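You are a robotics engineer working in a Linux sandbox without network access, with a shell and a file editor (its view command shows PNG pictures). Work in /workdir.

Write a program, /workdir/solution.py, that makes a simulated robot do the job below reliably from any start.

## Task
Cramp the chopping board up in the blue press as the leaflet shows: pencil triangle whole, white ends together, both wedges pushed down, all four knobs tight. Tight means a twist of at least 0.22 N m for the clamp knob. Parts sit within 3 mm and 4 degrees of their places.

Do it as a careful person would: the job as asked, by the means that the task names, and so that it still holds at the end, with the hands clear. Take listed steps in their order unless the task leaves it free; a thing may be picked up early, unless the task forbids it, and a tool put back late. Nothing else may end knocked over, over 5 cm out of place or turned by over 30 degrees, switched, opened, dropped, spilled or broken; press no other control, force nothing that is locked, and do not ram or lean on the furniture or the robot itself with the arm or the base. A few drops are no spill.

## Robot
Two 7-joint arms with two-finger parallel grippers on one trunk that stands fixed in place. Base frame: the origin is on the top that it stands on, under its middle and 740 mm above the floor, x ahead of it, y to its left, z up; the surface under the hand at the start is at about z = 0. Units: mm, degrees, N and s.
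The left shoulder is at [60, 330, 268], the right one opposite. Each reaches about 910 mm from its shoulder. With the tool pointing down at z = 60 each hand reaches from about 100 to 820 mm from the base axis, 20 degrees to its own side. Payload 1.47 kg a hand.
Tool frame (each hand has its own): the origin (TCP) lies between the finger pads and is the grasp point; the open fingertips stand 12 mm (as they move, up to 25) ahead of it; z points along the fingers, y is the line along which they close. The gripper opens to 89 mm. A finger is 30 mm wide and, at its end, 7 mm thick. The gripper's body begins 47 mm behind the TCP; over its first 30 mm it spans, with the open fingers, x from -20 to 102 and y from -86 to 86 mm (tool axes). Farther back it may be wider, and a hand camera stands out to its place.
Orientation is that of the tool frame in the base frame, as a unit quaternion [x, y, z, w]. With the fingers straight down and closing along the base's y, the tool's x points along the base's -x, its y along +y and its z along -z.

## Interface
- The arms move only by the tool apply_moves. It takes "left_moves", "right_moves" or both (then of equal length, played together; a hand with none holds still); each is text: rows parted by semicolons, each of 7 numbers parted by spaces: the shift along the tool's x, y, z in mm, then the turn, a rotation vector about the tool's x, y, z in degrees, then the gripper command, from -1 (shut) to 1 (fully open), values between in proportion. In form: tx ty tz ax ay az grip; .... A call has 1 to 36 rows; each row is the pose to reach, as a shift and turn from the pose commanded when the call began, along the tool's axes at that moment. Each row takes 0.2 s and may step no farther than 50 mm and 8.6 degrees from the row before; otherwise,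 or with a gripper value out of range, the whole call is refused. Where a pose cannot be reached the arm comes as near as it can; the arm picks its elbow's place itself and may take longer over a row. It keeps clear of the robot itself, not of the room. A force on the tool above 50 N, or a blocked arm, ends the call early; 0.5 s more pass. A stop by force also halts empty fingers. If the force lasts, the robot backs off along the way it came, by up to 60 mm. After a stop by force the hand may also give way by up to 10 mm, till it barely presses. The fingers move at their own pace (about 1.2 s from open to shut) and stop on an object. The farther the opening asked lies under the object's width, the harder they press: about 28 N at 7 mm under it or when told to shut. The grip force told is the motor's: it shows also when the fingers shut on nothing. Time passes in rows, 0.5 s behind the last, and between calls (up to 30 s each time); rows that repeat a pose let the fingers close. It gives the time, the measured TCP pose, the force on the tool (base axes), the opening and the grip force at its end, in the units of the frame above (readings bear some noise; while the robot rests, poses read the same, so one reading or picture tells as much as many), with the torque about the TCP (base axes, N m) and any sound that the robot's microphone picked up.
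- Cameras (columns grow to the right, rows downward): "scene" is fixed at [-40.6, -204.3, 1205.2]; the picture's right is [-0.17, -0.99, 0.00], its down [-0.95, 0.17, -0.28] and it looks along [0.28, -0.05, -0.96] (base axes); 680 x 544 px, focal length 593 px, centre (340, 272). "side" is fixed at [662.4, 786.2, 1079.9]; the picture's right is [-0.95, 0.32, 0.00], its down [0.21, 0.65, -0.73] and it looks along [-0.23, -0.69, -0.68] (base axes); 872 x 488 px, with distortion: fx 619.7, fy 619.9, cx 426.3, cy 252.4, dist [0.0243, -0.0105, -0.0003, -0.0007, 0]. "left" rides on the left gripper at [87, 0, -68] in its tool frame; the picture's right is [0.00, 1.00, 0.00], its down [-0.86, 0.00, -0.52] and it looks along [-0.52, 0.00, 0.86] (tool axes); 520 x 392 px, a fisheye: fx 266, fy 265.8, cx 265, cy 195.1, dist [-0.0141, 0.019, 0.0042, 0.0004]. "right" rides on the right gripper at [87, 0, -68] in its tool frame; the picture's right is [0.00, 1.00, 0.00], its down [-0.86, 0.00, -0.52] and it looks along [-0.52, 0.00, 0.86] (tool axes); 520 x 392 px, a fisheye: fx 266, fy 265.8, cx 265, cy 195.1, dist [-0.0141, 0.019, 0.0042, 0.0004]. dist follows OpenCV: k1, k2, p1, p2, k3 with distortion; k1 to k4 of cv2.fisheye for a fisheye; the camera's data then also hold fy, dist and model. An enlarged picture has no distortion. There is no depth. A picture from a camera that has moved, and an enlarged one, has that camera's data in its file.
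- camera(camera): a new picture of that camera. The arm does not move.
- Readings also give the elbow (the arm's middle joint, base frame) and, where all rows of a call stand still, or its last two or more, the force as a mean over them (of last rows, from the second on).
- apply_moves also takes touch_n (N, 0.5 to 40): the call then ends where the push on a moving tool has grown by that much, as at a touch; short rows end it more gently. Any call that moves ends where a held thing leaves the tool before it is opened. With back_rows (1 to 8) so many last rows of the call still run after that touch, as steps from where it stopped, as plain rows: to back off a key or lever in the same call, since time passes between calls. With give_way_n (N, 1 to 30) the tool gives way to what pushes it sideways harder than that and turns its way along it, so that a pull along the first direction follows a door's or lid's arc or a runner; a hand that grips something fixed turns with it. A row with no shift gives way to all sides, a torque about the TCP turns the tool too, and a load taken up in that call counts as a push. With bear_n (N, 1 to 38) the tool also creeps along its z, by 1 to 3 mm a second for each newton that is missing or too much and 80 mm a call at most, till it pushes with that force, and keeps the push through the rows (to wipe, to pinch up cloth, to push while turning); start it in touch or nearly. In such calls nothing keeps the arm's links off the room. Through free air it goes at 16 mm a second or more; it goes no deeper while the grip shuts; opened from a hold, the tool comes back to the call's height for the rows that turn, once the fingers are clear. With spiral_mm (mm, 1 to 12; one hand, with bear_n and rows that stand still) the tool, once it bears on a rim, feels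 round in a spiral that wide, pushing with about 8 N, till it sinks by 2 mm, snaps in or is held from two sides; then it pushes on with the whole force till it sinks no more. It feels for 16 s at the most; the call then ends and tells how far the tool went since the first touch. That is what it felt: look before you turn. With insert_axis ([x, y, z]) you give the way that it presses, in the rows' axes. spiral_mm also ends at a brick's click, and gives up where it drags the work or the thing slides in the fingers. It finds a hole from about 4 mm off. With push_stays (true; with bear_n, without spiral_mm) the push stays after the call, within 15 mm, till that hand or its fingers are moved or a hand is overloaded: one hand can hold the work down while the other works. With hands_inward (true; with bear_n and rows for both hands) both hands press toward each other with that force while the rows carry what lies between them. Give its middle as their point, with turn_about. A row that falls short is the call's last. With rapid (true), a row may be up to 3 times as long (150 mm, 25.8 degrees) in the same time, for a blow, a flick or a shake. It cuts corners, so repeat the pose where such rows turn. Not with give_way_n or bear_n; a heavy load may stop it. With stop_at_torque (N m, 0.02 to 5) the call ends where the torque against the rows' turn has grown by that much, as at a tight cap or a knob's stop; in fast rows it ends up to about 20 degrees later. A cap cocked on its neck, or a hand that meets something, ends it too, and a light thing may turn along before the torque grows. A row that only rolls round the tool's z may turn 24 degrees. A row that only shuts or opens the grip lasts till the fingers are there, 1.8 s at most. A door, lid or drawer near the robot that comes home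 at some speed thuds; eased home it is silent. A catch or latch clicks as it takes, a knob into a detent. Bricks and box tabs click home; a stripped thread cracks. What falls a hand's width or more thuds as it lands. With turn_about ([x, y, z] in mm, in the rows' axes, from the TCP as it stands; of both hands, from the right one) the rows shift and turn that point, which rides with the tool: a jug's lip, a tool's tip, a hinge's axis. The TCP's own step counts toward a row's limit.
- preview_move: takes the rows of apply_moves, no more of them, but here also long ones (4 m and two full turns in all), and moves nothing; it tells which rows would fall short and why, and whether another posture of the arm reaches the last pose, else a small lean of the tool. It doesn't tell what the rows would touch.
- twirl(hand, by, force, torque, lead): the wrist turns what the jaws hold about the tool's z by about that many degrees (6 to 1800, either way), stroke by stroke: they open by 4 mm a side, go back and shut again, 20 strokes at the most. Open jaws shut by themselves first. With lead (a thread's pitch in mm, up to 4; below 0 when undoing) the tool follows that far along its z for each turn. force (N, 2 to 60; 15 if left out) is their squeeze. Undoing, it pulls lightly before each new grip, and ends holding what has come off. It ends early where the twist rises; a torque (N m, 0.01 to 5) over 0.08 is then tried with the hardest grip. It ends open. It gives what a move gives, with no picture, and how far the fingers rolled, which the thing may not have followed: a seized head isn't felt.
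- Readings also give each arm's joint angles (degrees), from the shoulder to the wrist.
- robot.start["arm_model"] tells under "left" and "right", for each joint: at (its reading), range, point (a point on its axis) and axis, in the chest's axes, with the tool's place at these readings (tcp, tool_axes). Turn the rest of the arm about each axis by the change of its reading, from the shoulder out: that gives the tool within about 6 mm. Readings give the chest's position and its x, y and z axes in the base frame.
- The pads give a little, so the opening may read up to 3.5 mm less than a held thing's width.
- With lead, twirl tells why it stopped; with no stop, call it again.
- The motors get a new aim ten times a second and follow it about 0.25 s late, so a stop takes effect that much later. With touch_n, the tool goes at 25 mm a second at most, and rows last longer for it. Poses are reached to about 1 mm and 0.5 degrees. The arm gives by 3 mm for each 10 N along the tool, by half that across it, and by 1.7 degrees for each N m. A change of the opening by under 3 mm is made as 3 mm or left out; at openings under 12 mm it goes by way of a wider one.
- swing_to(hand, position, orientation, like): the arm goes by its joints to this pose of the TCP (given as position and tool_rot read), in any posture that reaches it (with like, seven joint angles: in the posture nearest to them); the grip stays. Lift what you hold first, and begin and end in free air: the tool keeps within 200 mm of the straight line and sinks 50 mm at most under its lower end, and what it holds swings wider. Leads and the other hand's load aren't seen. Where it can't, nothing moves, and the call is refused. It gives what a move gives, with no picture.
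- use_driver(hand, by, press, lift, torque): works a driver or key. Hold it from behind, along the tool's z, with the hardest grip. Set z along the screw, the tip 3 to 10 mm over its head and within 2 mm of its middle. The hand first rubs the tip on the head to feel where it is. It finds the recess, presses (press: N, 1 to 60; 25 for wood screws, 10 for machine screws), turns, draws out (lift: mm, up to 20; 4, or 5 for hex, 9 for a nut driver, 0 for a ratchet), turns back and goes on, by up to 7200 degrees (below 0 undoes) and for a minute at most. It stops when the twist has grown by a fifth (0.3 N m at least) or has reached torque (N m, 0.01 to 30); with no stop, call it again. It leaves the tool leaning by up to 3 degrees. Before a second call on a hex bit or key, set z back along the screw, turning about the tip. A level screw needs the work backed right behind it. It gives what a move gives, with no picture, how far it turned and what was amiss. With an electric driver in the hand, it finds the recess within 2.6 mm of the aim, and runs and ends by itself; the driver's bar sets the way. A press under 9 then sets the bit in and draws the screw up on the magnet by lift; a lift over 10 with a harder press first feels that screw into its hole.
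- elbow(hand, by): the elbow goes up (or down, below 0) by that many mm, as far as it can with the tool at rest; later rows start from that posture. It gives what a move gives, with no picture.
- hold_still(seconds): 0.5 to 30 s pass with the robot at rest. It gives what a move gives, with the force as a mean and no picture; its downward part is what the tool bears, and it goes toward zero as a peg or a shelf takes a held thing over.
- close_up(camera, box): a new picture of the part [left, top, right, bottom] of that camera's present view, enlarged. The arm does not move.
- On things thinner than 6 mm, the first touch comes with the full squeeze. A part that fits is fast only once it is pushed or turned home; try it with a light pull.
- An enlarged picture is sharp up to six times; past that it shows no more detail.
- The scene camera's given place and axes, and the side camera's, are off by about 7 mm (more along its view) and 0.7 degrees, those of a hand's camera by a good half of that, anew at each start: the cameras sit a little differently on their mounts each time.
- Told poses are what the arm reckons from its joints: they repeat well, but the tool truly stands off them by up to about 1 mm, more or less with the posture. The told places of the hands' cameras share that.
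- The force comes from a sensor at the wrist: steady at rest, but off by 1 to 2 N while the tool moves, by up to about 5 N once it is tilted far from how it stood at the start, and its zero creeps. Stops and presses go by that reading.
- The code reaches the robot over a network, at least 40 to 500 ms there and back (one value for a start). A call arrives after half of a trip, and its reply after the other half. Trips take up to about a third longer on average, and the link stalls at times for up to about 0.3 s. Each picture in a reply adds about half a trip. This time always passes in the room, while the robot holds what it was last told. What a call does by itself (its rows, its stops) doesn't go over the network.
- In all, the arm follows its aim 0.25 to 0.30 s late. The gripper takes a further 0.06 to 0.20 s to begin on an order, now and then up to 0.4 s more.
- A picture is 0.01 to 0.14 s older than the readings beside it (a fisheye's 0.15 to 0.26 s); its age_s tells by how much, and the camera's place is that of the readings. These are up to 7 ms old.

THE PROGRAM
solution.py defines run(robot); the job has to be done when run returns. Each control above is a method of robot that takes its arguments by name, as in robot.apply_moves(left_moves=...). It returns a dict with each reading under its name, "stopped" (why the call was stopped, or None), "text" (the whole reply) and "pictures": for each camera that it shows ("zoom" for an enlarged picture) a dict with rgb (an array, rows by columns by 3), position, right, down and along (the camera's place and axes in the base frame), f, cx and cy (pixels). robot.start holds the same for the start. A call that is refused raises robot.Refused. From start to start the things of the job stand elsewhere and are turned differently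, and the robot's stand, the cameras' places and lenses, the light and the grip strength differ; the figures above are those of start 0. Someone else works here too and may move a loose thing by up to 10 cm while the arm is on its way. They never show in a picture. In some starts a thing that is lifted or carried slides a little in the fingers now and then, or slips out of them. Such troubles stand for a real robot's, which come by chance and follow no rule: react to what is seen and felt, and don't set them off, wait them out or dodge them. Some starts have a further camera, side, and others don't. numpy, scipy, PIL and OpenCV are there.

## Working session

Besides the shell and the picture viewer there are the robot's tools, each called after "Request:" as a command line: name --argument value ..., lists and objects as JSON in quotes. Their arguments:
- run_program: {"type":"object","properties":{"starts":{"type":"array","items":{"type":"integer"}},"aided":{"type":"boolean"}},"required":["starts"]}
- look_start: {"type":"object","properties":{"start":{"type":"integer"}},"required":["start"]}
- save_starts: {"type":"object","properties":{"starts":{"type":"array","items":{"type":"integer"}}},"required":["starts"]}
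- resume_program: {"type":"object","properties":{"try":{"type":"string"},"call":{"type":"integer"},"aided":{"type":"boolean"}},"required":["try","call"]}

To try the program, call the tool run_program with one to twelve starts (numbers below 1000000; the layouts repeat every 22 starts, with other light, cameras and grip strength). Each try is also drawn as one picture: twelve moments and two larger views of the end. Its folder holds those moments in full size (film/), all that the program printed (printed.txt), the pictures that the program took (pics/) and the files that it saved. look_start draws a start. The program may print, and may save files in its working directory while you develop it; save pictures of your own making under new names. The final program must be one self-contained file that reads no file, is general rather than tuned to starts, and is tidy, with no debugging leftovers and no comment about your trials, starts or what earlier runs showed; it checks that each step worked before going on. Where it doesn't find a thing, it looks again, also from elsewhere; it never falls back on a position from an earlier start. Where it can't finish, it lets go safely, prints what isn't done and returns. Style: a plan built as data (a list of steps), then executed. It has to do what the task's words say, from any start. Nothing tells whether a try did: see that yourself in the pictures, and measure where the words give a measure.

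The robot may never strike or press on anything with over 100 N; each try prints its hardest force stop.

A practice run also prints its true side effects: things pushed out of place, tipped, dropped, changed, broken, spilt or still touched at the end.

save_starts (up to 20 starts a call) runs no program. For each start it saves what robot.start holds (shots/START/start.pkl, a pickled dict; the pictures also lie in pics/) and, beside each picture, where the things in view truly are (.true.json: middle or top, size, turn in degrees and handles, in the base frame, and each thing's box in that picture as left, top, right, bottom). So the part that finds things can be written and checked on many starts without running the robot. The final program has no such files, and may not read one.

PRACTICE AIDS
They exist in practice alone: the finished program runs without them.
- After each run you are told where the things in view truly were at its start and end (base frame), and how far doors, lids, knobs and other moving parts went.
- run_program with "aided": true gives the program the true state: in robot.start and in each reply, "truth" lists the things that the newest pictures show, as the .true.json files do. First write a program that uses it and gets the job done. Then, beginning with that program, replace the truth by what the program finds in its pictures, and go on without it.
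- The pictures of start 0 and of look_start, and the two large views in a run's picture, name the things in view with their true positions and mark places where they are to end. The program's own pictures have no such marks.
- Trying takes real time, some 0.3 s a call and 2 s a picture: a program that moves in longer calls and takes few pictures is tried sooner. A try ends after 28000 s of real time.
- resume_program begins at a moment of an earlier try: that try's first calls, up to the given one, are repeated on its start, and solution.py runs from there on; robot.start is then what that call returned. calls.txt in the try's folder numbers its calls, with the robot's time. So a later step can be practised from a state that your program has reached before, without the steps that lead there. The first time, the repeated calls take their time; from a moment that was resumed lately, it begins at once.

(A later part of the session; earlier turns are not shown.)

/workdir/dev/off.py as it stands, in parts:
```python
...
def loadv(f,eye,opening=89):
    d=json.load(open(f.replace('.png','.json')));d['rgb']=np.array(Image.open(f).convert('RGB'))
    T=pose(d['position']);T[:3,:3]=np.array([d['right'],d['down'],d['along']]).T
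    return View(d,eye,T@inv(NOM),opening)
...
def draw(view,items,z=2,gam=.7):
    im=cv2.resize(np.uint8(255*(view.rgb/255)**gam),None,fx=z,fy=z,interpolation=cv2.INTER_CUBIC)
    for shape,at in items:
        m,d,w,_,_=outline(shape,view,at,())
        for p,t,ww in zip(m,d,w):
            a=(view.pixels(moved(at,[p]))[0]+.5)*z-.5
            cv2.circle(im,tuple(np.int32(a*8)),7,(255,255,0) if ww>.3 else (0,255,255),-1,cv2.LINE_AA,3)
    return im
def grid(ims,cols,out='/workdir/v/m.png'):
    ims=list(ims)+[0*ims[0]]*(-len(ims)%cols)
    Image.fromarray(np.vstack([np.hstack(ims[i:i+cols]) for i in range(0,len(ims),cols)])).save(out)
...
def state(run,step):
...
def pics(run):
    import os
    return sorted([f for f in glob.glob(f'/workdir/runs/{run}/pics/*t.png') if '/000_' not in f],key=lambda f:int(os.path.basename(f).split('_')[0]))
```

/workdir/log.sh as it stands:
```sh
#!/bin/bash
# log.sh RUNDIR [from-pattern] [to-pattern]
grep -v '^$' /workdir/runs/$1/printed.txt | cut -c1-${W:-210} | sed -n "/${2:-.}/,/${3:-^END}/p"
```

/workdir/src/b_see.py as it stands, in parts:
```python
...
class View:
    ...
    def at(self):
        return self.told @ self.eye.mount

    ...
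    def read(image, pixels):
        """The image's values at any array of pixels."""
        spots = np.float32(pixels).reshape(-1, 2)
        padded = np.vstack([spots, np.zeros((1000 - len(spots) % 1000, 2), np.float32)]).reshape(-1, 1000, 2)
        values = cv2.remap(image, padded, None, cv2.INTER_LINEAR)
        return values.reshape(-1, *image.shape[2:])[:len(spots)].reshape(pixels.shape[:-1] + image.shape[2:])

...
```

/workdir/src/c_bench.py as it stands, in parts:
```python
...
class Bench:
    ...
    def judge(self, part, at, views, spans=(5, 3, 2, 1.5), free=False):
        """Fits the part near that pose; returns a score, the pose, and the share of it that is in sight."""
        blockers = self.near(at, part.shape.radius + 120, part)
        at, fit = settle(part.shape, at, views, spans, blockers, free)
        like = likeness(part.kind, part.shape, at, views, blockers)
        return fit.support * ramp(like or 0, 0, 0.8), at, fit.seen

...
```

```bash
cd /workdir; for s in 0 3 4 5 8 12; do echo "--- $s"; grep -h -E '!!|^END|Not done|cramped|missing' runs/022_start$s/printed.txt | cut -c1-200; done
```

```text
--- 0
    missing []
!!TROUBLE the bar does not go over the studs
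!!TROUBLE the bar does not go over the studs
!!TROUBLE the bar does not go over the studs
!!TROUBLE the bar does not go over the studs
!!TROUBLE the bar does not go over the studs
!!TROUBLE the bar does not go over the studs
Not done: put on the front bar; start a knob on its stud; run the knob down; start a knob on its stud; run the knob down; start a knob on its stud; run the knob down; start a knob on its stud; run the
END calls 541 pics 51 t1141.1 real1321
--- 3
    missing []
!!TROUBLE the stave 3 slipped out of the fingers
!!TROUBLE the right arm has no clear way
!!TROUBLE the right arm has no clear way
!!TROUBLE the right arm has no clear way
!!TROUBLE the right arm has no clear way
!!TROUBLE the right arm has no clear way
Not done: put on the front bar; start a knob on its stud; run the knob down; start a knob on its stud; run the knob down; start a knob on its stud; run the knob down; start a knob on its stud; run the
END calls 430 pics 60 t943.2 real995
--- 4
    missing []
!!TROUBLE the stave 2 met something above the rails
!!TROUBLE the stave 2 slipped out of the fingers
!!TROUBLE the stave 4 slipped out of the fingers
!!TROUBLE the bar does not go over the studs
!!TROUBLE the bar does not go over the studs
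!!TROUBLE the bar does not go over the studs
!!TROUBLE the bar does not go over the studs
!!TROUBLE the fingers did not close on the knob as they should
!!TROUBLE a knob does not meet its bar
The board is cramped up.
END calls 952 pics 81 t1874.1 real2370
--- 5
    missing []
!!TROUBLE the fingers did not close on the stave 5 as they should
!!TROUBLE the bar does not go over the studs
!!TROUBLE the bar does not go over the studs
!!TROUBLE the bar does not go over the studs
!!TROUBLE the bar does not go over the studs
!!TROUBLE the bar does not go over the studs
Not done: put on the back bar; put on the front bar; start a knob on its stud; run the knob down; start a knob on its stud; run the knob down; start a knob on its stud; run the knob down; start a knob
END calls 480 pics 55 t1038.7 real1192
--- 8
    missing []
!!TROUBLE the strip is not seen in the fingers
!!TROUBLE the knob does not meet the stud
!!TROUBLE the right arm fell short of its aim
!!TROUBLE the right arm refused a move: it found no way there; nothing moved
The board is cramped up.
END calls 789 pics 59 t1643.7 real1987
--- 12
    missing []
!!TROUBLE the stave 3 met something above the rails
!!TROUBLE the right arm fell short of its aim
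!!TROUBLE the bar does not go over the studs
!!TROUBLE the bar does not go over the studs
!!TROUBLE the bar does not go over the studs
!!TROUBLE the bar does not go over the studs
!!TROUBLE the bar does not go over the studs
Not done: put on the back bar; put on the front bar; start a knob on its stud; run the knob down; start a knob on its stud; run the knob down; start a knob on its stud; run the knob down; start a knob
END calls 525 pics 52 t1100.1 real1225
```

```bash
cd /workdir; W=190 ./log.sh 022_start5 '===== 12' '^END' | head -70
```

```text
#342 t720 ===== 12 put on the back bar {'x': 75.0, 'pitch': 0} real799
#342 t720 >> fetch(bar pitch=0)
#343   travel(right (412.3,-748.4,267.3 y-4.5 t20.0)) -> None err[ 0.  -0.3 -0.8] q[  4.   9. -63. 110.  29.  57. -67.]
#344   look(right) ->  pic51
#344   locate(right bar(470.6,-753.0,11.0 y175.5 t0.0) -4.50) -> True bar(484.1,-753.8,11.0 y175.5 t0.0)
#344 t726 >> pick_up(right bar(484.1,-753.8,11.0 y175.5 t0.0) G[5.9 (484.1,-753.8,33.2 y-4.5 t0.0) o48])
    elbow {'hand': 'right', 'by': 250} [-23.2, 38.9, -26.7, 94.5, 21.1, 51.8, -53.4]
#346   travel(right (484.1,-753.8,63.2 y-4.5 t0.0)) -> None err[-0.6  0.7  0.5] q[-23.  39. -27.  94.  21.  52. -53.]
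#347   grip(right 48.00) -> None | (483.5,-753.2,63.6 y-4.5 t0.3) f[0.7 0.6 0. ] m[-8 10  0] w48.1
#348   feel(right (484.1,-753.8,33.2 y-4.5 t0.0) 5 5) -> False | (484.5,-753.9,33.5 y-4.5 t0.3) f[1.  0.1 0.5] m[ 0 16  0] w48.1
#349   grip(right 0) -> None | (484.6,-753.9,33.3 y-4.6 t0.2) f[1.4 0.6 0.1] m[-10  -7   3] w28.1
#349   lose(bar(484.1,-753.8,11.0 y175.5 t0.0)) -> None 
#351   travel(right (389.9,-270.3,148.3 y-90.0 t0.0)) -> None err[ 0.5 -0.1  0.3] q[ 24. -20. -14. 150.  -6.  50. 105.]
#353   feel(right (389.9,-270.3,79.3 y-90.0 t0.0) 5 2.50) -> True | (390.7,-270.3,114.1 y-90.3 t0.3) f[0.6 0.5 0.4] m[-16  19  -2] w28.1 part(75.9,0.1,91.8 y-90.3 t0.3)
#355   feel(right (389.9,-268.3,79.3 y-90.0 t0.0) 5 2.50) -> True | (390.1,-268.2,113.8 y-89.7 t0.1) f[0.9 0.3 0.4] m[ 0 22  1] w28.1 part(75.1,2.2,91.5 y-89.6 t0.1)
#357   feel(right (389.9,-272.3,79.3 y-90.0 t0.0) 5 2.50) -> True | (390.1,-272.3,113.8 y-90.3 t0.2) f[0.6 0.6 0.8] m[-10  20   1] w28.1 part(75.1,-2.0,91.5 y-90.3 t0.2)
#359   feel(right (391.4,-270.3,79.3 y-90.0 t0.0) 5 2.50) -> True | (391.3,-270.5,113.6 y-89.7 t0.1) f[0.6 0.3 0.2] m[10 20  7] w28.1 part(76.4,-0.1,91.3 y-89.6 t0.1)
#361   feel(right (388.4,-270.3,79.3 y-90.0 t0.0) 5 2.50) -> True | (388.4,-270.2,113.9 y-90.2 t0.2) f[ 0.9 -0.1  0.3] m[ 3 21  2] w28.1 part(73.5,0.2,91.6 y-90.1 t0.2)
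#363   feel(right (389.9,-266.3,79.3 y-90.0 t0.0) 5 2.50) -> True | (390.3,-265.6,113.7 y-90.2 t0.2) f[0.7 0.7 0.1] m[-22  24  -5] w28.1 part(75.4,4.7,91.4 y-90.1 t0.2)
#365   feel(right (389.9,-274.3,79.3 y-90.0 t0.0) 5 2.50) -> True | (389.9,-274.5,113.6 y-90.2 t0.3) f[0.4 0.3 0.2] m[ 6 16  4] w28.1 part(74.9,-4.2,91.3 y-90.1 t0.3)
!!TROUBLE the bar does not go over the studs
#365 t766 >> recover()
#366 t768 >> put_aside(right)
#366 t768 >> spare_place(right barNone (-0.6,0.0,22.3 y-0.0 t0.0) (0.0,0.0,11.0 y0.0 t0.0) 0 {})
#366   spare_place(right barNone (-0.6,0.0,22.3 y-0.0 t0.0) (0.0,0.0,11.0 y0.0 t0.0) 0 {}) -> (450.0,-725.0,11.0 y0.0 t0.0) 
#366 t768 >> set_down(right (450.0,-725.0,11.0 y0.0 t0.0))
#367   travel(right (450.6,-725.0,55.3 y-0.0 t0.0)) -> None err[ 2.2  1.  -1.7] q[-19.  33. -29. 106.  22.  46. -60.]
#368   feel(right (450.6,-725.0,29.3 y-0.0 t0.0) 3 1.50) -> True | (451.7,-725.7,33.0 y0.3 t0.3) f[ 0.7  0.3 -0.1] m[-3 -5  0] w28.1 part(136.5,-455.8,10.7 y0.4 t0.3)
#369   grip(right 42.10) -> None | (451.5,-724.8,32.7 y0.5 t0.3) f[1.  0.1 0.1] m[-1 16  1] w42.4
#370 t780 ===== 12 put on the back bar {'x': 75.0, 'pitch': 0} real862
#370 t780 >> fetch(bar pitch=0)
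#371   travel(right (391.5,-725.0,267.3 y0.0 t20.0)) -> None err[1.  1.2 0.4] q[-21.  -1. -35. 116.  19.  55. -65.]
#372   look(right) ->  pic52
#372   locate(right bar(450.0,-725.0,11.0 y0.0 t0.0) 0.00) -> True bar(458.9,-725.2,11.0 y0.4 t0.0)
#372 t782 >> pick_up(right bar(458.9,-725.2,11.0 y0.4 t0.0) G[5.9 (458.9,-725.2,33.2 y0.4 t0.0) o48])
#373   travel(right (458.9,-725.2,63.2 y0.4 t0.0)) -> None err[ 0.6 -1.1 -1.1] q[-19.  33. -30. 105.  22.  47. -60.]
#374   grip(right 48.00) -> None | (459.4,-726.4,62.3 y0.7 t0.4) f[1.2 0.1 0. ] m[-1 18  1] w48.4
#375   feel(right (458.9,-725.2,33.2 y0.4 t0.0) 5 5) -> False | (458.4,-725.2,33.4 y0.2 t0.3) f[ 1.   0.3 -0.2] m[-3 16  0] w48.4
#376   grip(right 0) -> None | (458.5,-725.1,33.5 y0.2 t0.3) f[ 0.6  0.7 -0.4] m[ -2 -14   8] w28.1
#376   lose(bar(458.9,-725.2,11.0 y0.4 t0.0)) -> None 
#378   travel(right (389.9,-269.2,148.5 y-90.0 t0.0)) -> None err[ 0.4  0.5 -0.3] q[ 24. -20. -14. 151.  -6.  49. 105.]
#380   feel(right (389.9,-269.2,79.5 y-90.0 t0.0) 5 2.50) -> True | (390.4,-269.6,114.3 y-90.2 t0.3) f[0.9 0.5 0.3] m[-19  25  -6] w28.1 part(75.5,-0.3,91.8 y-90.1 t0.3)
#382   feel(right (389.9,-267.2,79.5 y-90.0 t0.0) 5 2.50) -> True | (389.9,-267.0,95.6 y-90.0 t0.4) f[0.7 0.  1.3] m[ 8 24  3] w28.1 part(75.0,2.3,73.1 y-90.0 t0.4)
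#384   feel(right (389.9,-271.2,79.5 y-90.0 t0.0) 5 2.50) -> True | (390.4,-269.3,121.2 y-89.8 t0.1) f[ 1.3  3.8 -2.3] m[22 18  2] w28.1 part(75.5,-0.1,98.7 y-89.8 t0.1)
#386   feel(right (391.4,-269.2,79.5 y-90.0 t0.0) 5 2.50) -> True | (391.3,-269.3,121.7 y-90.0 t0.3) f[ 1.5  4.3 -2.6] m[15 19  3] w28.1 part(76.4,-0.3,99.2 y-90.0 t0.3)
#388   feel(right (388.4,-269.2,79.5 y-90.0 t0.0) 5 2.50) -> True | (388.3,-270.9,114.2 y-90.4 t0.7) f[ 1.   0.7 -0.6] m[-22  20  -4] w28.1 part(73.3,-2.0,91.7 y-90.4 t0.7)
#390   feel(right (389.9,-265.2,79.5 y-90.0 t0.0) 5 2.50) -> True | (389.5,-265.3,95.9 y-89.7 t0.4) f[1.2 0.  0. ] m[ 9 19  1] w28.1 part(74.6,4.0,73.4 y-89.6 t0.4)
#392   feel(right (389.9,-273.2,79.5 y-90.0 t0.0) 5 2.50) -> True | (390.7,-269.5,122.3 y-90.4 t0.8) f[ 1.3  0.3 -1.4] m[-7 20  0] w28.1 part(75.8,-0.6,99.8 y-90.4 t0.8)
!!TROUBLE the bar does not go over the studs
#392 t822 >> recover()
#393 t824 >> put_aside(right)
#393 t824 >> spare_place(right barNone (0.6,0.0,22.5 y-0.0 t0.0) (0.0,0.0,11.0 y0.0 t0.0) 0 {})
#393   spare_place(right barNone (0.6,0.0,22.5 y-0.0 t0.0) (0.0,0.0,11.0 y0.0 t0.0) 0 {}) -> (450.0,-725.0,11.0 y0.0 t0.0) 
#393 t824 >> set_down(right (450.0,-725.0,11.0 y0.0 t0.0))
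#394   travel(right (449.4,-725.0,55.5 y-0.0 t0.0)) -> None err[ 0.4  0.2 -0.6] q[-20.  33. -29. 107.  22.  46. -59.]
#395   feel(right (449.4,-725.0,29.5 y-0.0 t0.0) 3 1.50) -> True | (449.4,-724.8,33.0 y0.1 t0.4) f[0.9 0.9 1.4] m[-4 29 -3] w28.1 part(135.4,-455.1,10.5 y0.1 t0.4)
#396   grip(right 42.10) -> None | (449.4,-724.8,32.9 y0.1 t0.4) f[1.1 0.5 0.4] m[-6 18  0] w42.4
#397 t836 ===== 12 put on the back bar {'x': 75.0, 'pitch': 0} real928
#397 t836 >> fetch(bar pitch=0)
#398   travel(right (391.5,-725.0,267.3 y0.0 t20.0)) -> None err[-0.3  0.5  0.6] q[-22.  -1. -34. 116.  19.  55. -66.]
#399   look(right) ->  pic53
#399   locate(right bar(450.0,-725.0,11.0 y0.0 t0.0) 0.00) -> True bar(458.9,-724.7,11.0 y-0.1 t0.0)
#399 t838 >> pick_up(right bar(458.9,-724.7,11.0 y-0.1 t0.0) G[5.9 (458.9,-724.7,33.2 y-0.1 t0.0) o48])
#400   travel(right (458.9,-724.7,63.2 y-0.1 t0.0)) -> None err[ 0.6  0.6 -0.4] q[-19.  33. -29. 105.  21.  47. -59.]
#401   grip(right 48.00) -> None | (459.4,-724.2,62.9 y-0.0 t0.2) f[ 1.1  0.2 -0.1] m[-2 16  0] w47.6
#402   feel(right (458.9,-724.7,33.2 y-0.1 t0.0) 5 5) -> False | (458.5,-725.0,33.0 y-0.0 t0.2) f[1.4 0.6 0.1] m[-8 22  0] w47.6
#403   grip(right 0) -> None | (458.4,-724.9,33.0 y-0.0 t0.3) f[1.5 0.4 0.1] m[-6 19  0] w28.1
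#403   lose(bar(458.9,-724.7,11.0 y-0.1 t0.0)) -> None 
#405   travel(right (389.9,-269.3,148.0 y-90.0 t0.0)) -> None err[2.8 0.5 0.5] q[ 23. -19. -13. 150.  -6.  50. 105.]
#407   feel(right (389.9,-269.3,79.0 y-90.0 t0.0) 5 2.50) -> True | (389.6,-268.4,95.7 y-89.7 t0.3) f[ 1.1 -0.2 -0.2] m[11 22  5] w28.1 part(74.7,0.9,73.7 y-89.6 t0.3)
```

```bash
cd /workdir; W=190 ./log.sh 022_start0 '===== 12' '^END' | grep -v -E 'travel|look\(' | head -70
```

```text
#338 t671 ===== 12 put on the back bar {'x': 75.0, 'pitch': 0} real756
#338 t671 >> fetch(bar pitch=0)
#342   locate(right bar(296.4,189.5,11.0 y178.1 t0.0) -1.92) -> True bar(283.3,189.6,11.0 y178.1 t0.0)
#342 t684 >> pick_up(right bar(283.3,189.6,11.0 y178.1 t0.0) G[5.9 (283.3,189.6,33.2 y-1.9 t0.0) o48])
    elbow {'hand': 'right', 'by': 250} [88.5, 32.4, -24.6, 104.3, 17.8, 47.0, 57.0]
#346   grip(right 48.00) -> None | (283.3,189.5,63.6 y-1.9 t0.2) f[ 0.1 -0.2  1. ] m[ 3  0 -2] w48.0
#347   feel(right (283.3,189.6,33.2 y-1.9 t0.0) 5 5) -> False | (283.4,189.3,32.9 y-1.9 t0.2) f[-0.2 -0.2  0.8] m[ 2 -5 -1] w48.0
#348   grip(right 0) -> None | (283.4,189.5,33.2 y-1.9 t0.2) f[-0.5 -0.1  1. ] m[  8 -31   1] w28.2
#348   lose(bar(283.3,189.6,11.0 y178.1 t0.0)) -> None 
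#352   feel(right (339.5,-271.2,79.2 y-90.0 t0.0) 5 2.50) -> True | (340.6,-270.8,114.4 y-90.0 t0.3) f[-1.1  0.   1.4] m[ -5 -11   2] w28.2 part(76.0,0.5,92.2 y-90.0 t0.3)
#354   feel(right (339.5,-269.2,79.2 y-90.0 t0.0) 5 2.50) -> True | (338.4,-269.7,114.3 y-90.0 t0.3) f[-0.9 -0.2  1. ] m[ 2 -8 -2] w28.2 part(74.0,1.6,92.1 y-90.0 t0.3)
#356   feel(right (339.5,-273.2,79.2 y-90.0 t0.0) 5 2.50) -> True | (340.5,-272.8,114.4 y-90.5 t0.3) f[-0.3 -0.3  1.1] m[15 -4 -1] w28.2 part(75.8,-1.6,92.2 y-90.4 t0.3)
#358   feel(right (341.0,-271.2,79.2 y-90.0 t0.0) 5 2.50) -> True | (341.2,-271.4,114.1 y-90.0 t0.2) f[-0.5 -0.2  1.2] m[ 3 -8 -1] w28.2 part(76.7,-0.2,91.9 y-90.0 t0.2)
#360   feel(right (338.0,-271.2,79.2 y-90.0 t0.0) 5 2.50) -> True | (337.9,-271.2,114.2 y-90.0 t0.3) f[-0.4 -0.5  0.9] m[ 6 -8 -3] w28.2 part(73.5,0.0,92.0 y-90.0 t0.3)
#362   feel(right (339.5,-267.2,79.2 y-90.0 t0.0) 5 2.50) -> True | (339.6,-267.3,114.3 y-90.0 t0.2) f[-0.6 -0.2  1.2] m[ 1 -6  0] w28.2 part(75.0,3.9,92.1 y-90.0 t0.2)
#364   feel(right (339.5,-275.2,79.2 y-90.0 t0.0) 5 2.50) -> True | (339.5,-274.9,114.3 y-90.0 t0.2) f[-0.6 -0.5  1.2] m[ 5 -7 -1] w28.2 part(74.9,-3.7,92.1 y-90.0 t0.2)
!!TROUBLE the bar does not go over the studs
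#364 t726 >> recover()
#365 t728 >> put_aside(right)
#365 t728 >> spare_place(right barNone (-0.1,0.0,22.2 y-0.0 t0.0) (0.0,0.0,11.0 y0.0 t0.0) 0 {})
#365   spare_place(right barNone (-0.1,0.0,22.2 y-0.0 t0.0) (0.0,0.0,11.0 y0.0 t0.0) 0 {}) -> (450.0,-250.0,11.0 y90.0 t0.0) 
#365 t728 >> set_down(right (450.0,-250.0,11.0 y90.0 t0.0))
    elbow {'hand': 'right', 'by': 250} [131.6, -13.1, -122.0, 143.1, -21.4, 31.8, -62.7]
#369   feel(right (450.0,-249.9,29.2 y90.0 t0.0) 3 1.50) -> True | (450.9,-249.4,35.9 y90.2 t0.3) f[-0.8 -1.   1.3] m[30 -9  4] w28.2 part(186.3,21.9,13.7 y90.2 t0.3)
#370   grip(right 42.20) -> None | (449.8,-250.0,35.9 y90.2 t0.3) f[-0.1 -0.3  0.8] m[ 4 -2 -2] w42.2
#371 t747 ===== 12 put on the back bar {'x': 75.0, 'pitch': 0} real829
#371 t747 >> fetch(bar pitch=0)
    swing_to {'hand': 'right', 'position': [300.90210326743943, -674.0438586013765, 360.0], 'orientation': [0.8870108331782217, -0.4617486132350339, -2.827394806045067e-17, 5.431374888303680
#377   locate(right bar(450.0,-250.0,11.0 y90.0 t0.0) 90.00) -> True bar(449.8,-237.1,11.0 y90.2 t0.0)
#377 t764 >> pick_up(right bar(449.8,-237.1,11.0 y90.2 t0.0) G[5.8 (449.8,-237.1,33.2 y90.2 t0.0) o48])
#379   grip(right 48.00) -> None | (450.5,-235.9,63.0 y90.2 t0.3) f[ 0.  -0.3  0.8] m[ 5 -2 -2] w48.3
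#380   feel(right (449.8,-237.1,33.2 y90.2 t0.0) 5 5) -> False | (450.8,-237.4,33.5 y90.2 t0.3) f[-0.6 -0.1  0.7] m[  1 -10  -2] w48.3
#381   grip(right 0) -> None | (450.6,-237.5,33.5 y90.2 t0.3) f[-0.7 -0.3  0.8] m[16 -5  5] w28.2
#381   lose(bar(449.8,-237.1,11.0 y90.2 t0.0)) -> None 
    elbow {'hand': 'right', 'by': 250} [1.8, -31.8, 10.1, 159.3, 6.8, 52.2, 96.3]
#387   feel(right (339.5,-270.8,79.5 y-90.0 t0.0) 5 2.50) -> True | (339.9,-270.1,111.3 y-90.5 t0.1) f[-0.4  0.1 -1.2] m[ 2 -8 -1] w28.2 part(75.4,0.8,88.8 y-90.4 t0.1)
#389   feel(right (339.5,-268.8,79.5 y-90.0 t0.0) 5 2.50) -> True | (339.8,-268.5,83.6 y-90.0 t0.1) f[-0.4  0.1  0.8] m[-8 -1 -5] w28.2 part(75.2,2.4,61.1 y-90.0 t0.1)
#390   grip(right 38.20) -> None | (339.7,-268.5,83.6 y-90.0 t0.1) f[-0.3  0.4  0.6] m[-5 -5 -1] w38.4
       inspect Fit[s0.93 seen1.00 [-0.4  0.1  0.1]]
       inspect Fit[s0.93 seen1.00 [3.6 0.1 0.1]]
       inspect Fit[s0.17 seen1.00 [0.3 0.1 0.5]]
       inspect Fit[s0.93 seen1.00 [-0.7 -2.2  0.1]]
#393   inspect(bar(339.8,-268.8,61.1 y-90.0 t0.1) (75.0,0.0,61.0 y-90.0 t0.0)) -> None [-0.4  0.2  0.   0.1]
#393 t797 ===== 13 put on the front bar {'x': -75.0, 'pitch': 25} real879
#393 t797 >> fetch(bar pitch=25)
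#396   locate(right bar(485.0,-822.4,11.0 y5.6 t0.0) 5.56) -> True bar(498.9,-819.5,11.0 y5.6 t0.0)
#396 t804 >> pick_up(right bar(498.9,-819.5,11.0 y5.6 t0.0) G[5.9 (488.3,-820.5,34.1 y5.6 t25.0) o48])
#398   grip(right 48.00) -> None | (472.5,-822.8,68.6 y5.7 t25.0) f[ 0.1 -0.4  1. ] m[4 6 1] w48.0
#399   feel(right (488.3,-820.5,34.1 y5.6 t25.0) 5 5) -> False | (488.4,-820.4,33.9 y5.7 t25.0) f[-0.4 -0.1  0.7] m[ 1 -3  0] w48.0
#400   grip(right 0) -> None | (488.3,-820.5,34.0 y5.7 t25.0) f[-0.2 -0.4  0.9] m[ 8 -7  5] w28.2
#400   lose(bar(498.9,-819.5,11.0 y5.6 t0.0)) -> None 
#405   feel(right (189.5,-260.4,80.0 y-90.0 t25.0) 5 2.50) -> True | (189.8,-259.7,115.4 y-90.2 t25.1) f[-0.8  0.4  1.1] m[ -3 -10   3] w28.2 part(-74.8,0.6,92.4 y-90.1 t0.1)
#407   feel(right (189.5,-258.4,80.0 y-90.0 t25.0) 5 2.50) -> True | (189.4,-258.1,115.4 y-89.7 t25.2) f[-0.8  0.4  1.1] m[-5 -7  3] w28.2 part(-75.0,2.2,92.4 y-89.6 t0.2)
#409   feel(right (189.5,-262.4,80.0 y-90.0 t25.0) 5 2.50) -> True | (189.7,-262.8,115.4 y-90.5 t25.0) f[-0.5  0.6  0.7] m[-22  -9   5] w28.2 part(-74.9,-2.4,92.4 y-90.4 t0.1)
#411   feel(right (191.0,-260.4,80.0 y-90.0 t25.0) 5 2.50) -> True | (191.1,-260.3,115.3 y-89.8 t25.0) f[-0.6  0.5  0.8] m[-15 -10  -2] w28.2 part(-73.6,0.1,92.3 y-89.9 t0.3)
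#413   feel(right (188.0,-260.4,80.0 y-90.0 t25.0) 5 2.50) -> True | (188.3,-260.5,115.3 y-90.1 t25.1) f[-0.7  0.2  1. ] m[-5 -7  1] w28.2 part(-76.2,-0.2,92.3 y-90.0 t0.1)
#415   feel(right (189.5,-256.4,80.0 y-90.0 t25.0) 5 2.50) -> True | (189.0,-256.7,115.2 y-90.1 t25.1) f[-1.2  0.2  1.1] m[ -2 -11   5] w28.2 part(-75.5,3.6,92.2 y-90.0 t0.1)
#417   feel(right (189.5,-264.4,80.0 y-90.0 t25.0) 5 2.50) -> True | (190.2,-264.1,115.3 y-90.1 t25.0) f[-0.8  0.3  1.2] m[-5 -7 -6] w28.2 part(-74.3,-3.7,92.3 y-90.0 t0.0)
!!TROUBLE the bar does not go over the studs
#417 t843 >> recover()
#418 t845 >> put_aside(right)
#418 t845 >> spare_place(right barNone (-0.0,0.0,25.4 y0.0 t25.0) (0.0,0.0,11.0 y0.0 t0.0) 0 {})
#418   spare_place(right barNone (-0.0,0.0,25.4 y0.0 t25.0) (0.0,0.0,11.0 y0.0 t0.0) 0 {}) -> (450.0,-675.0,11.0 y-45.0 t0.0) 
#418 t845 >> set_down(right (450.0,-675.0,11.0 y-45.0 t0.0))
#421   feel(right (442.4,-667.4,30.0 y-45.0 t25.0) 3 1.50) -> True | (443.6,-667.9,33.8 y-45.3 t24.9) f[-0.7 -0.1 -0.2] m[  0 -10   1] w28.2 part(186.9,-404.2,10.8 y-45.3 t0.1)
#422   grip(right 42.20) -> None | (443.5,-668.0,33.7 y-45.3 t24.9) f[-0.6  0.   0.8] m[ 4 -5  1] w42.2
#423 t861 ===== 13 put on the front bar {'x': -75.0, 'pitch': 25} real952
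#423 t861 >> fetch(bar pitch=25)
#425   locate(right bar(450.0,-675.0,11.0 y-45.0 t0.0) -45.00) -> True bar(456.7,-681.5,11.0 y-45.2 t0.0)
#425 t864 >> pick_up(right bar(456.7,-681.5,11.0 y-45.2 t0.0) G[6.0 (449.2,-673.9,34.1 y-45.2 t25.0) o48])
```

```bash
cd /workdir; ls runs/022_start5 runs/022_start5/pics | head -30; cat dev/off.py; cat mont.py; sed -n 1,60p dev/t9.py
```

```text
runs/022_start5:
calls.txt
film
film.png
pics
printed.txt
solution.py
states.txt

runs/022_start5/pics:
000_left.json
000_left.png
000_right.json
000_right.png
000_scene.json
000_scene.png
000_side.json
000_side.png
005_left.json
005_left.png
008_left.json
008_left.png
010_left.json
010_left.png
013_left.json
013_left.png
020_right.json
020_right.png
022_right.json
022_right.png
import glob,json,sys,time,numpy as np,cv2
from PIL import Image
exec(open('/workdir/src/a_geo.py').read()+open('/workdir/src/b_see.py').read()+open('/workdir/src/b_see2.py').read()+open('/workdir/src/c_bench.py').read())
np.set_printoptions(precision=2,suppress=True,linewidth=170)
NOM=pose((86.5,0,-68));NOM[:3,:3]=np.array([[0,1,0],[-.856,0,-.517],[-.517,0,.856]]).T
def loadv(f,eye,opening=89):
    d=json.load(open(f.replace('.png','.json')));d['rgb']=np.array(Image.open(f).convert('RGB'))
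    T=pose(d['position']);T[:3,:3]=np.array([d['right'],d['down'],d['along']]).T
    return View(d,eye,T@inv(NOM),opening)
def load007(s):
    fs=[f for f in sorted(glob.glob(f'/workdir/runs/007_start{s}/pics/*t.png')) if '000_' not in f]
    E={'left':Eye(),'right':Eye()}
    V=[loadv(f,E['left' if 'left' in f else 'right']) for f in fs]
    E['right'].learn_tint(V[:3]);E['left'].learn_tint(V[6:8])
    return E,V
def draw(view,items,z=2,gam=.7):
    im=cv2.resize(np.uint8(255*(view.rgb/255)**gam),None,fx=z,fy=z,interpolation=cv2.INTER_CUBIC)
    for shape,at in items:
        m,d,w,_,_=outline(shape,view,at,())
        for p,t,ww in zip(m,d,w):
            a=(view.pixels(moved(at,[p]))[0]+.5)*z-.5
            cv2.circle(im,tuple(np.int32(a*8)),7,(255,255,0) if ww>.3 else (0,255,255),-1,cv2.LINE_AA,3)
    return im
def grid(ims,cols,out='/workdir/v/m.png'):
    ims=list(ims)+[0*ims[0]]*(-len(ims)%cols)
    Image.fromarray(np.vstack([np.hstack(ims[i:i+cols]) for i in range(0,len(ims),cols)])).save(out)
def cal007(s):
    A=((0,800),(-1000,500))
    E,V=load007(s);S=V[:3]+V[6:8]
    sc,x,y,yaw=spot(plan_view('press',S,A,20),A,rectangle(234,389),np.arange(-30,31,2),1,(100,100))[0]
    P1,f=settle(PRESS,flat(x-7.5,y,0,yaw),V[:3],(9,7,5,3,2))
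    for h,vs in (('right',V[:6]),('left',V[6:])): P2,f=calibrate(E[h],vs,P1)
    return E,V,P2
def ortho(v,c,h,half=70,k=3):
    x,y=np.meshgrid(np.arange(half,-half,-1/k),np.arange(half,-half,-1/k),indexing='ij')
    im=v.sample(v.rgb,np.stack([x+c[0],y+c[1],0*x+h],-1))
    im=np.uint8(255*(im/max(im.max(),1))**.6)
    for g in range(0,2*half+1,10):
        im[min(g*k,len(im)-1),:6]=255;im[:6,min(g*k,len(im)-1)]=255
    im[half*k,:14]=255;im[:14,half*k]=255
    return im
def state(run,step):
    for line in open(f'/workdir/runs/{run}/states.txt'):
        n,calls,text=line.split(' ',2)
        if int(n)==step: d=json.loads(text)
    b=Bench();r=lambda a:None if a is None else np.array(a)
    for t,(at,place,seen,h) in zip([b.press,b.leaflet,b.rack]+b.parts,d['things']): t.at,t.place,t.last_seen=r(at),r(place),r(seen)
    b.border=np.float32(d['border']);E={}
    for s,(m,t) in zip(('left','right'),d['eyes']):
        E[s]=Eye();E[s].mount,E[s].tint,E[s].calibrated=r(m),r(t),True
    return b,E
def pics(run):
    import os
    return sorted([f for f in glob.glob(f'/workdir/runs/{run}/pics/*t.png') if '/000_' not in f],key=lambda f:int(os.path.basename(f).split('_')[0]))
import sys
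from PIL import Image, ImageDraw
def mont(files,out,cols=2,scale=1.0,labels=None):
    ims=[Image.open(f).convert('RGB') for f in files]
    ims=[i.resize((int(i.width*scale),int(i.height*scale)),Image.LANCZOS) for i in ims]
    w=max(i.width for i in ims);h=max(i.height for i in ims)
    rows=(len(ims)+cols-1)//cols
    M=Image.new('RGB',(w*cols,h*rows))
    d=ImageDraw.Draw(M)
    for k,i in enumerate(ims):
        M.paste(i,((k%cols)*w,(k//cols)*h))
        d.text(((k%cols)*w+3,(k//cols)*h+3),labels[k] if labels else files[k][-40:],fill=(255,255,0))
    M.save(out)
if __name__=='__main__':
    mont(sys.argv[4:],sys.argv[1],int(sys.argv[2]),float(sys.argv[3]))
exec(open('/workdir/dev/off.py').read())
def P(at): return f"({at[0,3]:.1f},{at[1,3]:.1f},{at[2,3]:.1f} y{yaw_of(at):.1f} t{tilt_of(at):.1f})"
ims=[]
for run,srun,step,idx,pi,c in (('015_start4','016_start4',3,(22,23),1,(313,-97)),('016_start4','016_start4',6,(32,33),4,(310,-340)),('016_start0','016_start0',10,(42,43,44,45),9,(372,-338))):
    b,E=state(srun,step); fs=pics(run)
    V=[loadv(fs[i],E['right']) for i in idx]
    part=b.parts[pi]
    if part.place is not None: part=b.parts[8]
    part.at=None
    area=around(np.array(c),150+part.shape.radius)
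    t=time.time();H=hunt(part,V,area,b.things());print(run,part.name,time.time()-t)
    R=[]
    for at,lean in H:
        s,a2,seen=b.judge(part,at,V,(3,2,1.5),lean); R.append((s,a2)); print('  ',P(at),lean,'->',round(s,2),P(a2),round(seen,2))
    best=max(R,key=lambda r:r[0])[1]
    ims+=[draw(v,[(part.shape,best)],1) for v in V[:2]]
grid(ims,2)
```

```bash
cd /workdir; cat > dev/t11.py <<'P'
exec(open('/workdir/dev/off.py').read())
b,E=state('022_start5',12); fs=pics('022_start5')
v=loadv(fs[50],E['right']); 
part=[p for p in b.parts if p.kind=='bar' and p.at[1,3]<0][0]
s,a,seen=b.judge(part,part.at,[v]); print(s,a[:3,3],seen,part.at[:3,3])
ims=[draw(v,[(part.shape,part.at)],2),draw(v,[(part.shape,a)],2)]
grid([i[100:600] for i in ims],1)
P
python3 dev/t11.py
```

```text
0.8411588618032426 [ 484.08 -753.83   11.  ] 1.0 [ 470.59 -752.95   11.  ]
```

View /workdir/v/m.png

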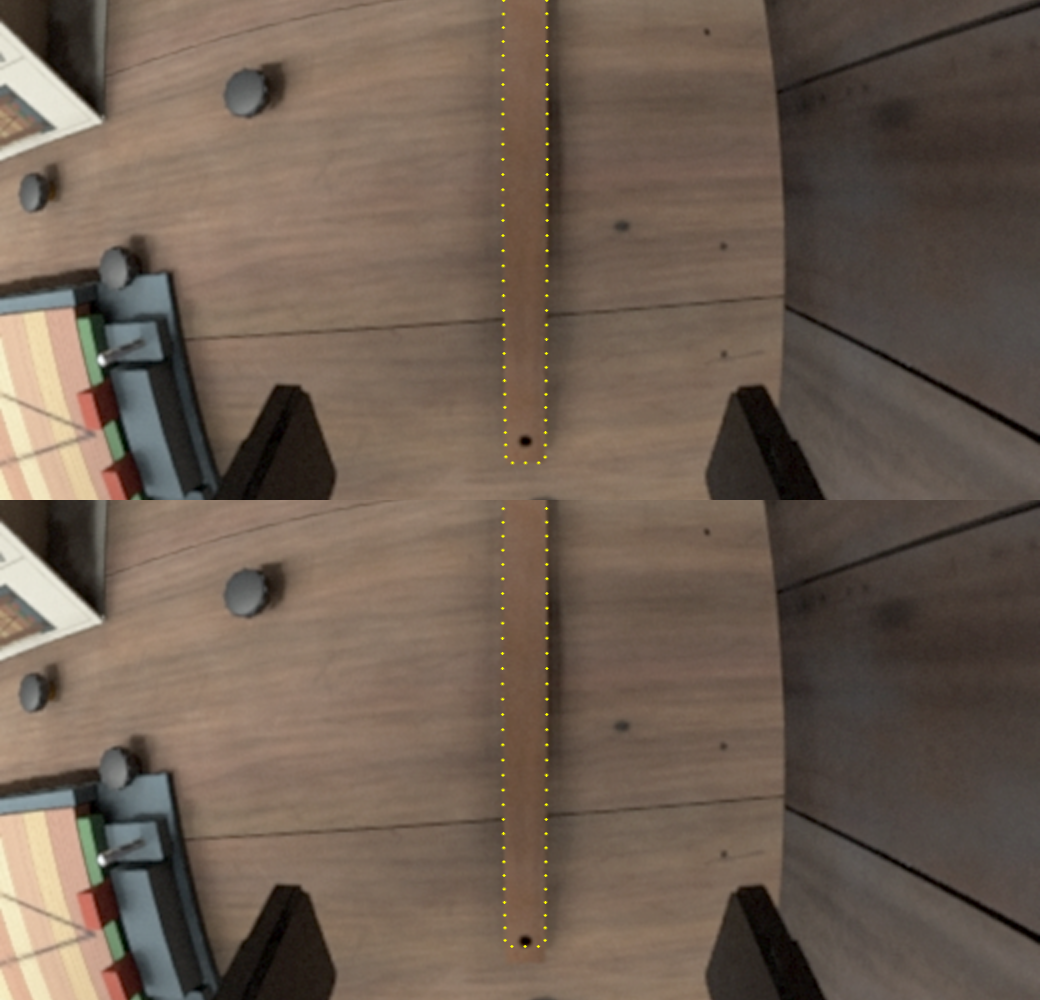

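```bash
cd /workdir; echo "== 3"; W=170 ./log.sh 022_start3 '===== 13' '^END' | head -16; echo "== 4 stave2"; W=170 ./log.sh 022_start4 '===== 3 ' '===== 4 ' | grep -v -E 'travel|look\(' | head -48
```

```text
== 3
#412 t914 ===== 13 put on the front bar {'x': -75.0, 'pitch': 25} real973
#412 t914 >> fetch(bar pitch=25)
#413   travel(right (362.2,214.9,267.3 y87.0 t20.0)) -> None err[-1.5  0.6  2.1] q[ 61.  16.  -3.  96.  13.  51. -36.]
#414   look(right) ->  pic56
#414   locate(right bar(365.3,273.3,11.0 y177.0 t0.0) -2.99) -> True bar(355.8,273.6,11.0 y177.0 t0.0)
#414 t919 >> pick_up(right bar(355.8,273.6,11.0 y177.0 t0.0) G[5.9 (345.1,274.1,34.1 y-3.0 t25.0) o48])
!!TROUBLE the right arm has no clear way
#414 t919 >> recover()
#415   grip(right 95.80) -> None | (360.8,215.0,269.2 y87.2 t20.1) f[ 0.  -0.6 -0.5] m[10 -2  0] w88.8
#415 t920 ===== 13 put on the front bar {'x': -75.0, 'pitch': 25} real978
#415 t920 >> fetch(bar pitch=25)
#416   travel(right (352.7,215.1,267.3 y87.0 t20.0)) -> None err[ 0.1 -0.2 -0.1] q[ 62.  15.  -3.  98.  13.  50. -35.]
#417   look(right) ->  pic57
#417   locate(right bar(355.8,273.6,11.0 y177.0 t0.0) -2.96) -> True bar(354.8,273.8,11.0 y176.9 t0.0)
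#417 t922 >> pick_up(right bar(354.8,273.8,11.0 y176.9 t0.0) G[5.9 (344.1,274.4,34.1 y-3.1 t25.0) o48])
!!TROUBLE the right arm has no clear way
== 4 stave2
#90 t205 ===== 3 lay stave 2 {'name': 'stave 2', 'y': np.float64(70.0), 'depth': 13, 'gap': 16.5} real242
#90 t205 >> fetch(stave 2 depth=13)
#92   locate(right stave 2(285.2,-14.4,10.0 y-178.1 t0.0) -178.14) -> True stave 2(285.1,-14.2,10.0 y-178.2 t0.0)
#92 t209 >> pick_up(right stave 2(285.1,-14.2,10.0 y-178.2 t0.0) G[5.8 (265.1,-14.8,30.8 y-178.2 t0.0) o56])
#94   grip(right 56.00) -> None | (265.1,-14.4,60.6 y-178.4 t0.1) f[ 0.2 -0.8  0.2] m[13  3  0] w56.0
#95   feel(right (265.1,-14.8,30.8 y-178.2 t0.0) 5 5) -> False | (264.7,-15.1,30.5 y-177.9 t0.2) f[ 0.7 -0.5  0.4] m[9 9 1] w56.0
#96   grip(right 0) -> None | (264.7,-15.2,30.5 y-177.9 t0.2) f[ 0.5 -1.3  1.2] m[11 28  8] w43.9
#96   lose(stave 2(285.1,-14.2,10.0 y-178.2 t0.0)) -> None 
#97 t218 >> lower_onto_rails((0.0,70.0,40.0 y0.0 t0.0) 16.50 0)
       check_hold Fit[s0.85 seen0.55 [-0.  -0.2 -0.1 -0.6 -0.4]]
#100   check_hold(right) -> None hold(-20.5,-0.0,20.2 y-0.4 t0.6)[-0.   0.6  0.4]
#102   feel(right (330.4,-215.5,64.4 y-0.4 t0.6) 3) -> True | (330.9,-215.1,67.8 y-0.3 t0.7) f[ 0.6 -0.6 -1. ] m[10  7  0] w43.9 part(-3.5,53.8,47.4 y0.0 t0.3)
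!!TROUBLE the stave 2 met something above the rails
#102 t229 >> recover()
#103 t232 >> put_aside(right)
#103 t232 >> spare_place(right stave 2None (-20.5,-0.0,20.2 y-0.4 t0.6) (0.0,0.0,10.0 y0.0 t0.0) 0 {})
#103   spare_place(right stave 2None (-20.5,-0.0,20.2 y-0.4 t0.6) (0.0,0.0,10.0 y0.0 t0.0) 0 {}) -> (525.0,-400.0,10.0 y90.0 t0.0) 
#103 t232 >> set_down(right (525.0,-400.0,10.0 y90.0 t0.0))
#105   feel(right (525.2,-379.7,26.4 y89.6 t0.6) 3 1.50) -> True | (525.4,-379.7,37.3 y89.4 t0.6) f[ 0.2 -0.4 -1.3] m[11  2  2] w43.9 part(210.8,-131.2,16.9 y89.7 t0.1)
#106   grip(right 57.90) -> None | (525.5,-379.6,37.3 y89.4 t0.6) f[ 0.4 -0.7  0.2] m[12  4  1] w57.2
#107 t247 ===== 3 lay stave 2 {'name': 'stave 2', 'y': np.float64(70.0), 'depth': 13, 'gap': 16.5} real298
#107 t247 >> fetch(stave 2 depth=13)
#109   locate(right stave 2(525.0,-400.0,10.0 y90.0 t0.0) 90.00) -> True stave 2(524.9,-398.1,10.0 y89.3 t0.0)
#109 t249 >> pick_up(right stave 2(524.9,-398.1,10.0 y89.3 t0.0) G[5.8 (525.1,-378.1,30.8 y89.3 t0.0) o64])
#111   grip(right 64.00) -> None | (524.8,-378.3,60.8 y89.4 t0.4) f[ 0.3 -0.9  0.1] m[14  5  1] w64.0
#112   feel(right (525.1,-378.1,30.8 y89.3 t0.0) 5 5) -> False | (525.0,-378.6,30.7 y89.4 t0.2) f[ 0.6 -0.7  0.2] m[12  8  1] w64.0
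#113   grip(right 0) -> None | (525.0,-378.6,30.8 y89.4 t0.1) f[ 0.4 -0.8  0.2] m[26 10  2] w43.9
#113   lose(stave 2(524.9,-398.1,10.0 y89.3 t0.0)) -> None 
#114 t258 >> lower_onto_rails((0.0,70.0,40.0 y0.0 t0.0) 16.50 0)
       check_hold Fit[s0.97 seen0.56 [-0.9 -0.4 -0.6 -0.7 -0.3]]
#116   check_hold(right) -> None hold(-20.4,-0.3,20.0 y-0.3 t0.7)[-0.   0.7  0.3]
!!TROUBLE the stave 2 slipped out of the fingers
#117 t263 >> recover()
#118   grip(right 40.50) -> None | (330.1,-215.8,88.2 y-0.1 t0.7) f[ 0.4 -0.6  0.3] m[10  6  1] w40.4
#119 t266 ===== 3 lay stave 2 {'name': 'stave 2', 'y': np.float64(70.0), 'depth': 13, 'gap': 16.5} real318
#119 t266 >> search(stave 2None)
#119 t266 >> search_near(stave 2None [ 310.1 -215.5   68. ])
#125   find_fallen(stave 2None [] [[27.44,592.69],[-498.09,67.16]]) -> [[0.96,(309.6,-214.4,40.0 y1.2 t0.0)],[0.96,(309.6,-214.4,40.0 y1.2 t0.0)],[0.96,(309.6,-214.4,40.0
#133   find_fallen(stave 2None [] [[166.97,452.21],[-357.06,-71.82]]) -> [[0.62,(309.7,-214.5,40.0 y1.2 t0.0)],[0.62,(309.7,-214.5,40.0 y1.2 t0.0)],[0.62,(309.7,-214.5,40
#133   search_near(stave 2None [ 310.1 -215.5   68. ]) -> True 
#133 t295 >> drag(right stave 2(309.7,-214.5,40.0 y1.2 t0.0) [ 4.4 14.6  0. ])
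#135   grip(right 0) -> None | (310.0,-214.4,98.9 y1.5 t0.1) f[ 0.6 -0.5  0.3] m[9 9 1] w0.0
#136   feel(right (309.7,-214.5,65.5 y1.2 t0.0) 2 1.50) -> True | (310.4,-214.9,74.1 y1.0 t0.1) f[-1.3 -1.1  4.9] m[10  6  2] w0.0
#137   bear(right 7) -> False | (310.6,-214.0,74.0 y1.0 t0.1) f[-0.2 -0.4  5.4] m[8 8 2] w0.0
#139 t310 >> shove(stave 2(314.2,-199.9,40.0 y1.2 t0.0) (0.0,70.0,40.0 y0.0 t0.0) 16.50 0)
#142   grip(right 80) -> None | (314.1,-204.3,89.8 y0.0 t11.6) f[ 0.5 -0.4  0.9] m[5 8 2] w80.0
#143   feel(right (314.2,-204.0,68.5 y0.0 t12.0) 4) -> False | (314.3,-203.7,68.6 y0.0 t12.1) f[ 0.3 -0.5  0.8] m[6 4 2] w80.0
#144   feel(right (314.2,-180.0,68.5 y0.0 t12.0) 5 2) -> True | (314.0,-185.1,67.9 y-0.0 t12.1) f[ 0.2 -2.3  1. ] m[-1  5  4] w80.9
```

```bash
cd /workdir; for s in 0 3 4 5 8 12; do echo "-- $s"; grep -h -B1 'check_hold(' runs/022_start$s/printed.txt | grep -o -E 'Fit.*' | sed 's/Fit\[s//; s/ seen/ /' | tr '\n' ';' ; echo; done
```

```text
-- 0
0.90 0.36 [-1.1  0.3  0.2  0.   0.2]];0.97 0.47 [-0.6  0.4  0.6  0.3  0.1]];0.96 0.38 [-0.   0.6  0.1 -0.   0. ]];0.91 0.51 [-1.6  0.4  0.2  0.7  0.2]];1.00 0.35 [ 0.   0.4  0.2 -0.1 -0.1]];0.95 0.50 [-0.1  0.3  0.8  0.3 -0.1]];0.94 0.58 [-0.6  0.3  0.5 -0.1  0.1]];0.89 0.44 [ 1.4  0.4  2.1 -0.5  0. ]];1.00 0.54 [-0.1 -0.2  0.9  0.2 -0. ]];1.00 0.56 [0.2 0.1 0.8 0.4 0. ]];
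-- 3
0.96 0.40 [ 0.8 -0.4 -0.8 -1.3 -0.2]];0.97 0.51 [ 1.1 -0.4 -1.9 -1.1 -0.1]];1.00 0.36 [-0.  -0.3 -0.1 -0.2 -0.1]];0.97 0.54 [ 0.4 -0.3 -0.9 -1.3 -0.1]];0.93 0.56 [-0.1 -0.5 -1.3 -1.3 -0.3]];0.94 0.52 [-0.4 -0.6 -1.  -1.7 -0.3]];0.92 0.57 [-0.6 -0.4 -1.4 -1.6 -0.3]];0.97 0.39 [-0.  -0.1  0.2 -0.7 -0.1]];0.91 0.54 [-1.2 -0.1 -1.3 -0.8  0. ]];0.93 0.53 [-1.3 -0.1 -1.1 -0.6 -0. ]];
-- 4
0.96 0.41 [ 1.4 -0.3  0.3 -0.5 -0.3]];1.00 0.46 [-0.  -0.7  1.   0.3 -0.3]];0.85 0.55 [-0.  -0.2 -0.1 -0.6 -0.4]];0.97 0.56 [-0.9 -0.4 -0.6 -0.7 -0.3]];0.45 0.73 [ 0.4 -0.5 -3.4 -3.9 -0.5]];0.98 0.57 [ 0.7 -0.7 -0.5 -0.5 -0.1]];0.97 0.52 [-0.2 -0.7 -0.7 -0.7 -0.2]];0.96 0.57 [ 0.1 -0.7 -0.  -0.2 -0.1]];0.95 0.41 [-1.  -0.3  0.3 -1.4 -0.3]];1.00 0.55 [-1.   0.  -0.2 -0.3  0. ]];0.99 0.54 [-1.  -0.2 -0.3 -0.6 -0. ]];0.90 0.72 [0.5 0.2 0.3 0.3 0. ]];0.84 0.68 [ 0.9  0.   0.1  0.2 -0. ]];0.84 0.71 [0.1 0.2 0.1 0.8 0. ]];0.86 0.72 [ 0.5 -0.  -0.3  0.3 -0. ]];
-- 5
0.84 0.24 [-0.3  0.2 -0.7  0.2  0.1]];1.00 0.50 [-0.1  0.3  0.4  0.1  0.1]];0.97 0.47 [-1.5  0.3  0.6  0.5 -0. ]];0.99 0.55 [0.3 0.4 0.4 0.2 0.3]];0.99 0.45 [-0.7  0.2 -0.   0.1  0.1]];0.92 0.55 [-1.4  0.2  0.9  0.2  0.1]];0.94 0.56 [0.2 0.2 0.7 0.1 0.1]];0.93 0.41 [-0.3  0.2  0.9 -0.8  0.1]];0.72 0.57 [-1.3  0.  -1.3 -0.5  0. ]];0.93 0.55 [-0.7  0.3  0.1  0.6  0. ]];
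-- 8
0.90 0.30 [-0.1  0.7 -0.5 -0.   0.5]];0.99 0.53 [0.1 1.  0.9 0.3 0.2]];0.98 0.52 [1.6 1.  0.8 0.4 0.1]];0.99 0.51 [0.7 0.9 0.9 0.3 0.2]];0.99 0.51 [-0.2  0.9  0.6  0.4  0.2]];0.90 0.51 [ 1.   0.4 -1.3  1.6 -0.2]];0.98 0.55 [0.3 1.  0.8 0.3 0.3]];0.81 0.37 [ 0.   0.6  1.4 -0.8  0.4]];0.99 0.54 [ 0.1 -0.3  0.2  0.3 -0. ]];0.95 0.56 [ 0.5 -0.3  0.6  0.4 -0. ]];0.79 0.71 [-0.5 -0.2 -0.8  0.9  0. ]];0.86 0.71 [-1.1 -0.  -1.3  1.1 -0. ]];0.75 0.71 [-0.5 -0.2 -0.8  0.5 -0. ]];0.79 0.68 [-0.2  0.2  1.   1.  -0. ]];0.73 0.72 [-0.5  0.3 -0.7  0.7  0. ]];
-- 12
0.84 0.40 [ 0.1 -0.8  0.4 -0.  -0.6]];0.91 0.43 [ 0.5 -0.9  0.6  0.4 -0.3]];0.94 0.49 [-1.6 -1.2 -0.3  0.1 -0.3]];0.93 0.53 [ 0.2 -0.8 -2.3 -2.2 -0.4]];0.92 0.49 [ 0.1 -1.2  0.2 -0.5 -0.5]];0.92 0.49 [-0.7 -1.2 -0.4 -0.6 -0.4]];0.90 0.47 [-0.7 -1.   1.   1.  -0.5]];0.90 0.53 [-0.3 -1.3 -0.  -0.2 -0.4]];0.59 0.50 [ 1.   0.1 -1.3  1.2 -0.3]];1.00 0.55 [-1.7 -0.  -1.1 -0.5  0. ]];1.00 0.55 [-1.1 -0.1 -0.8  0.1 -0. ]];
```

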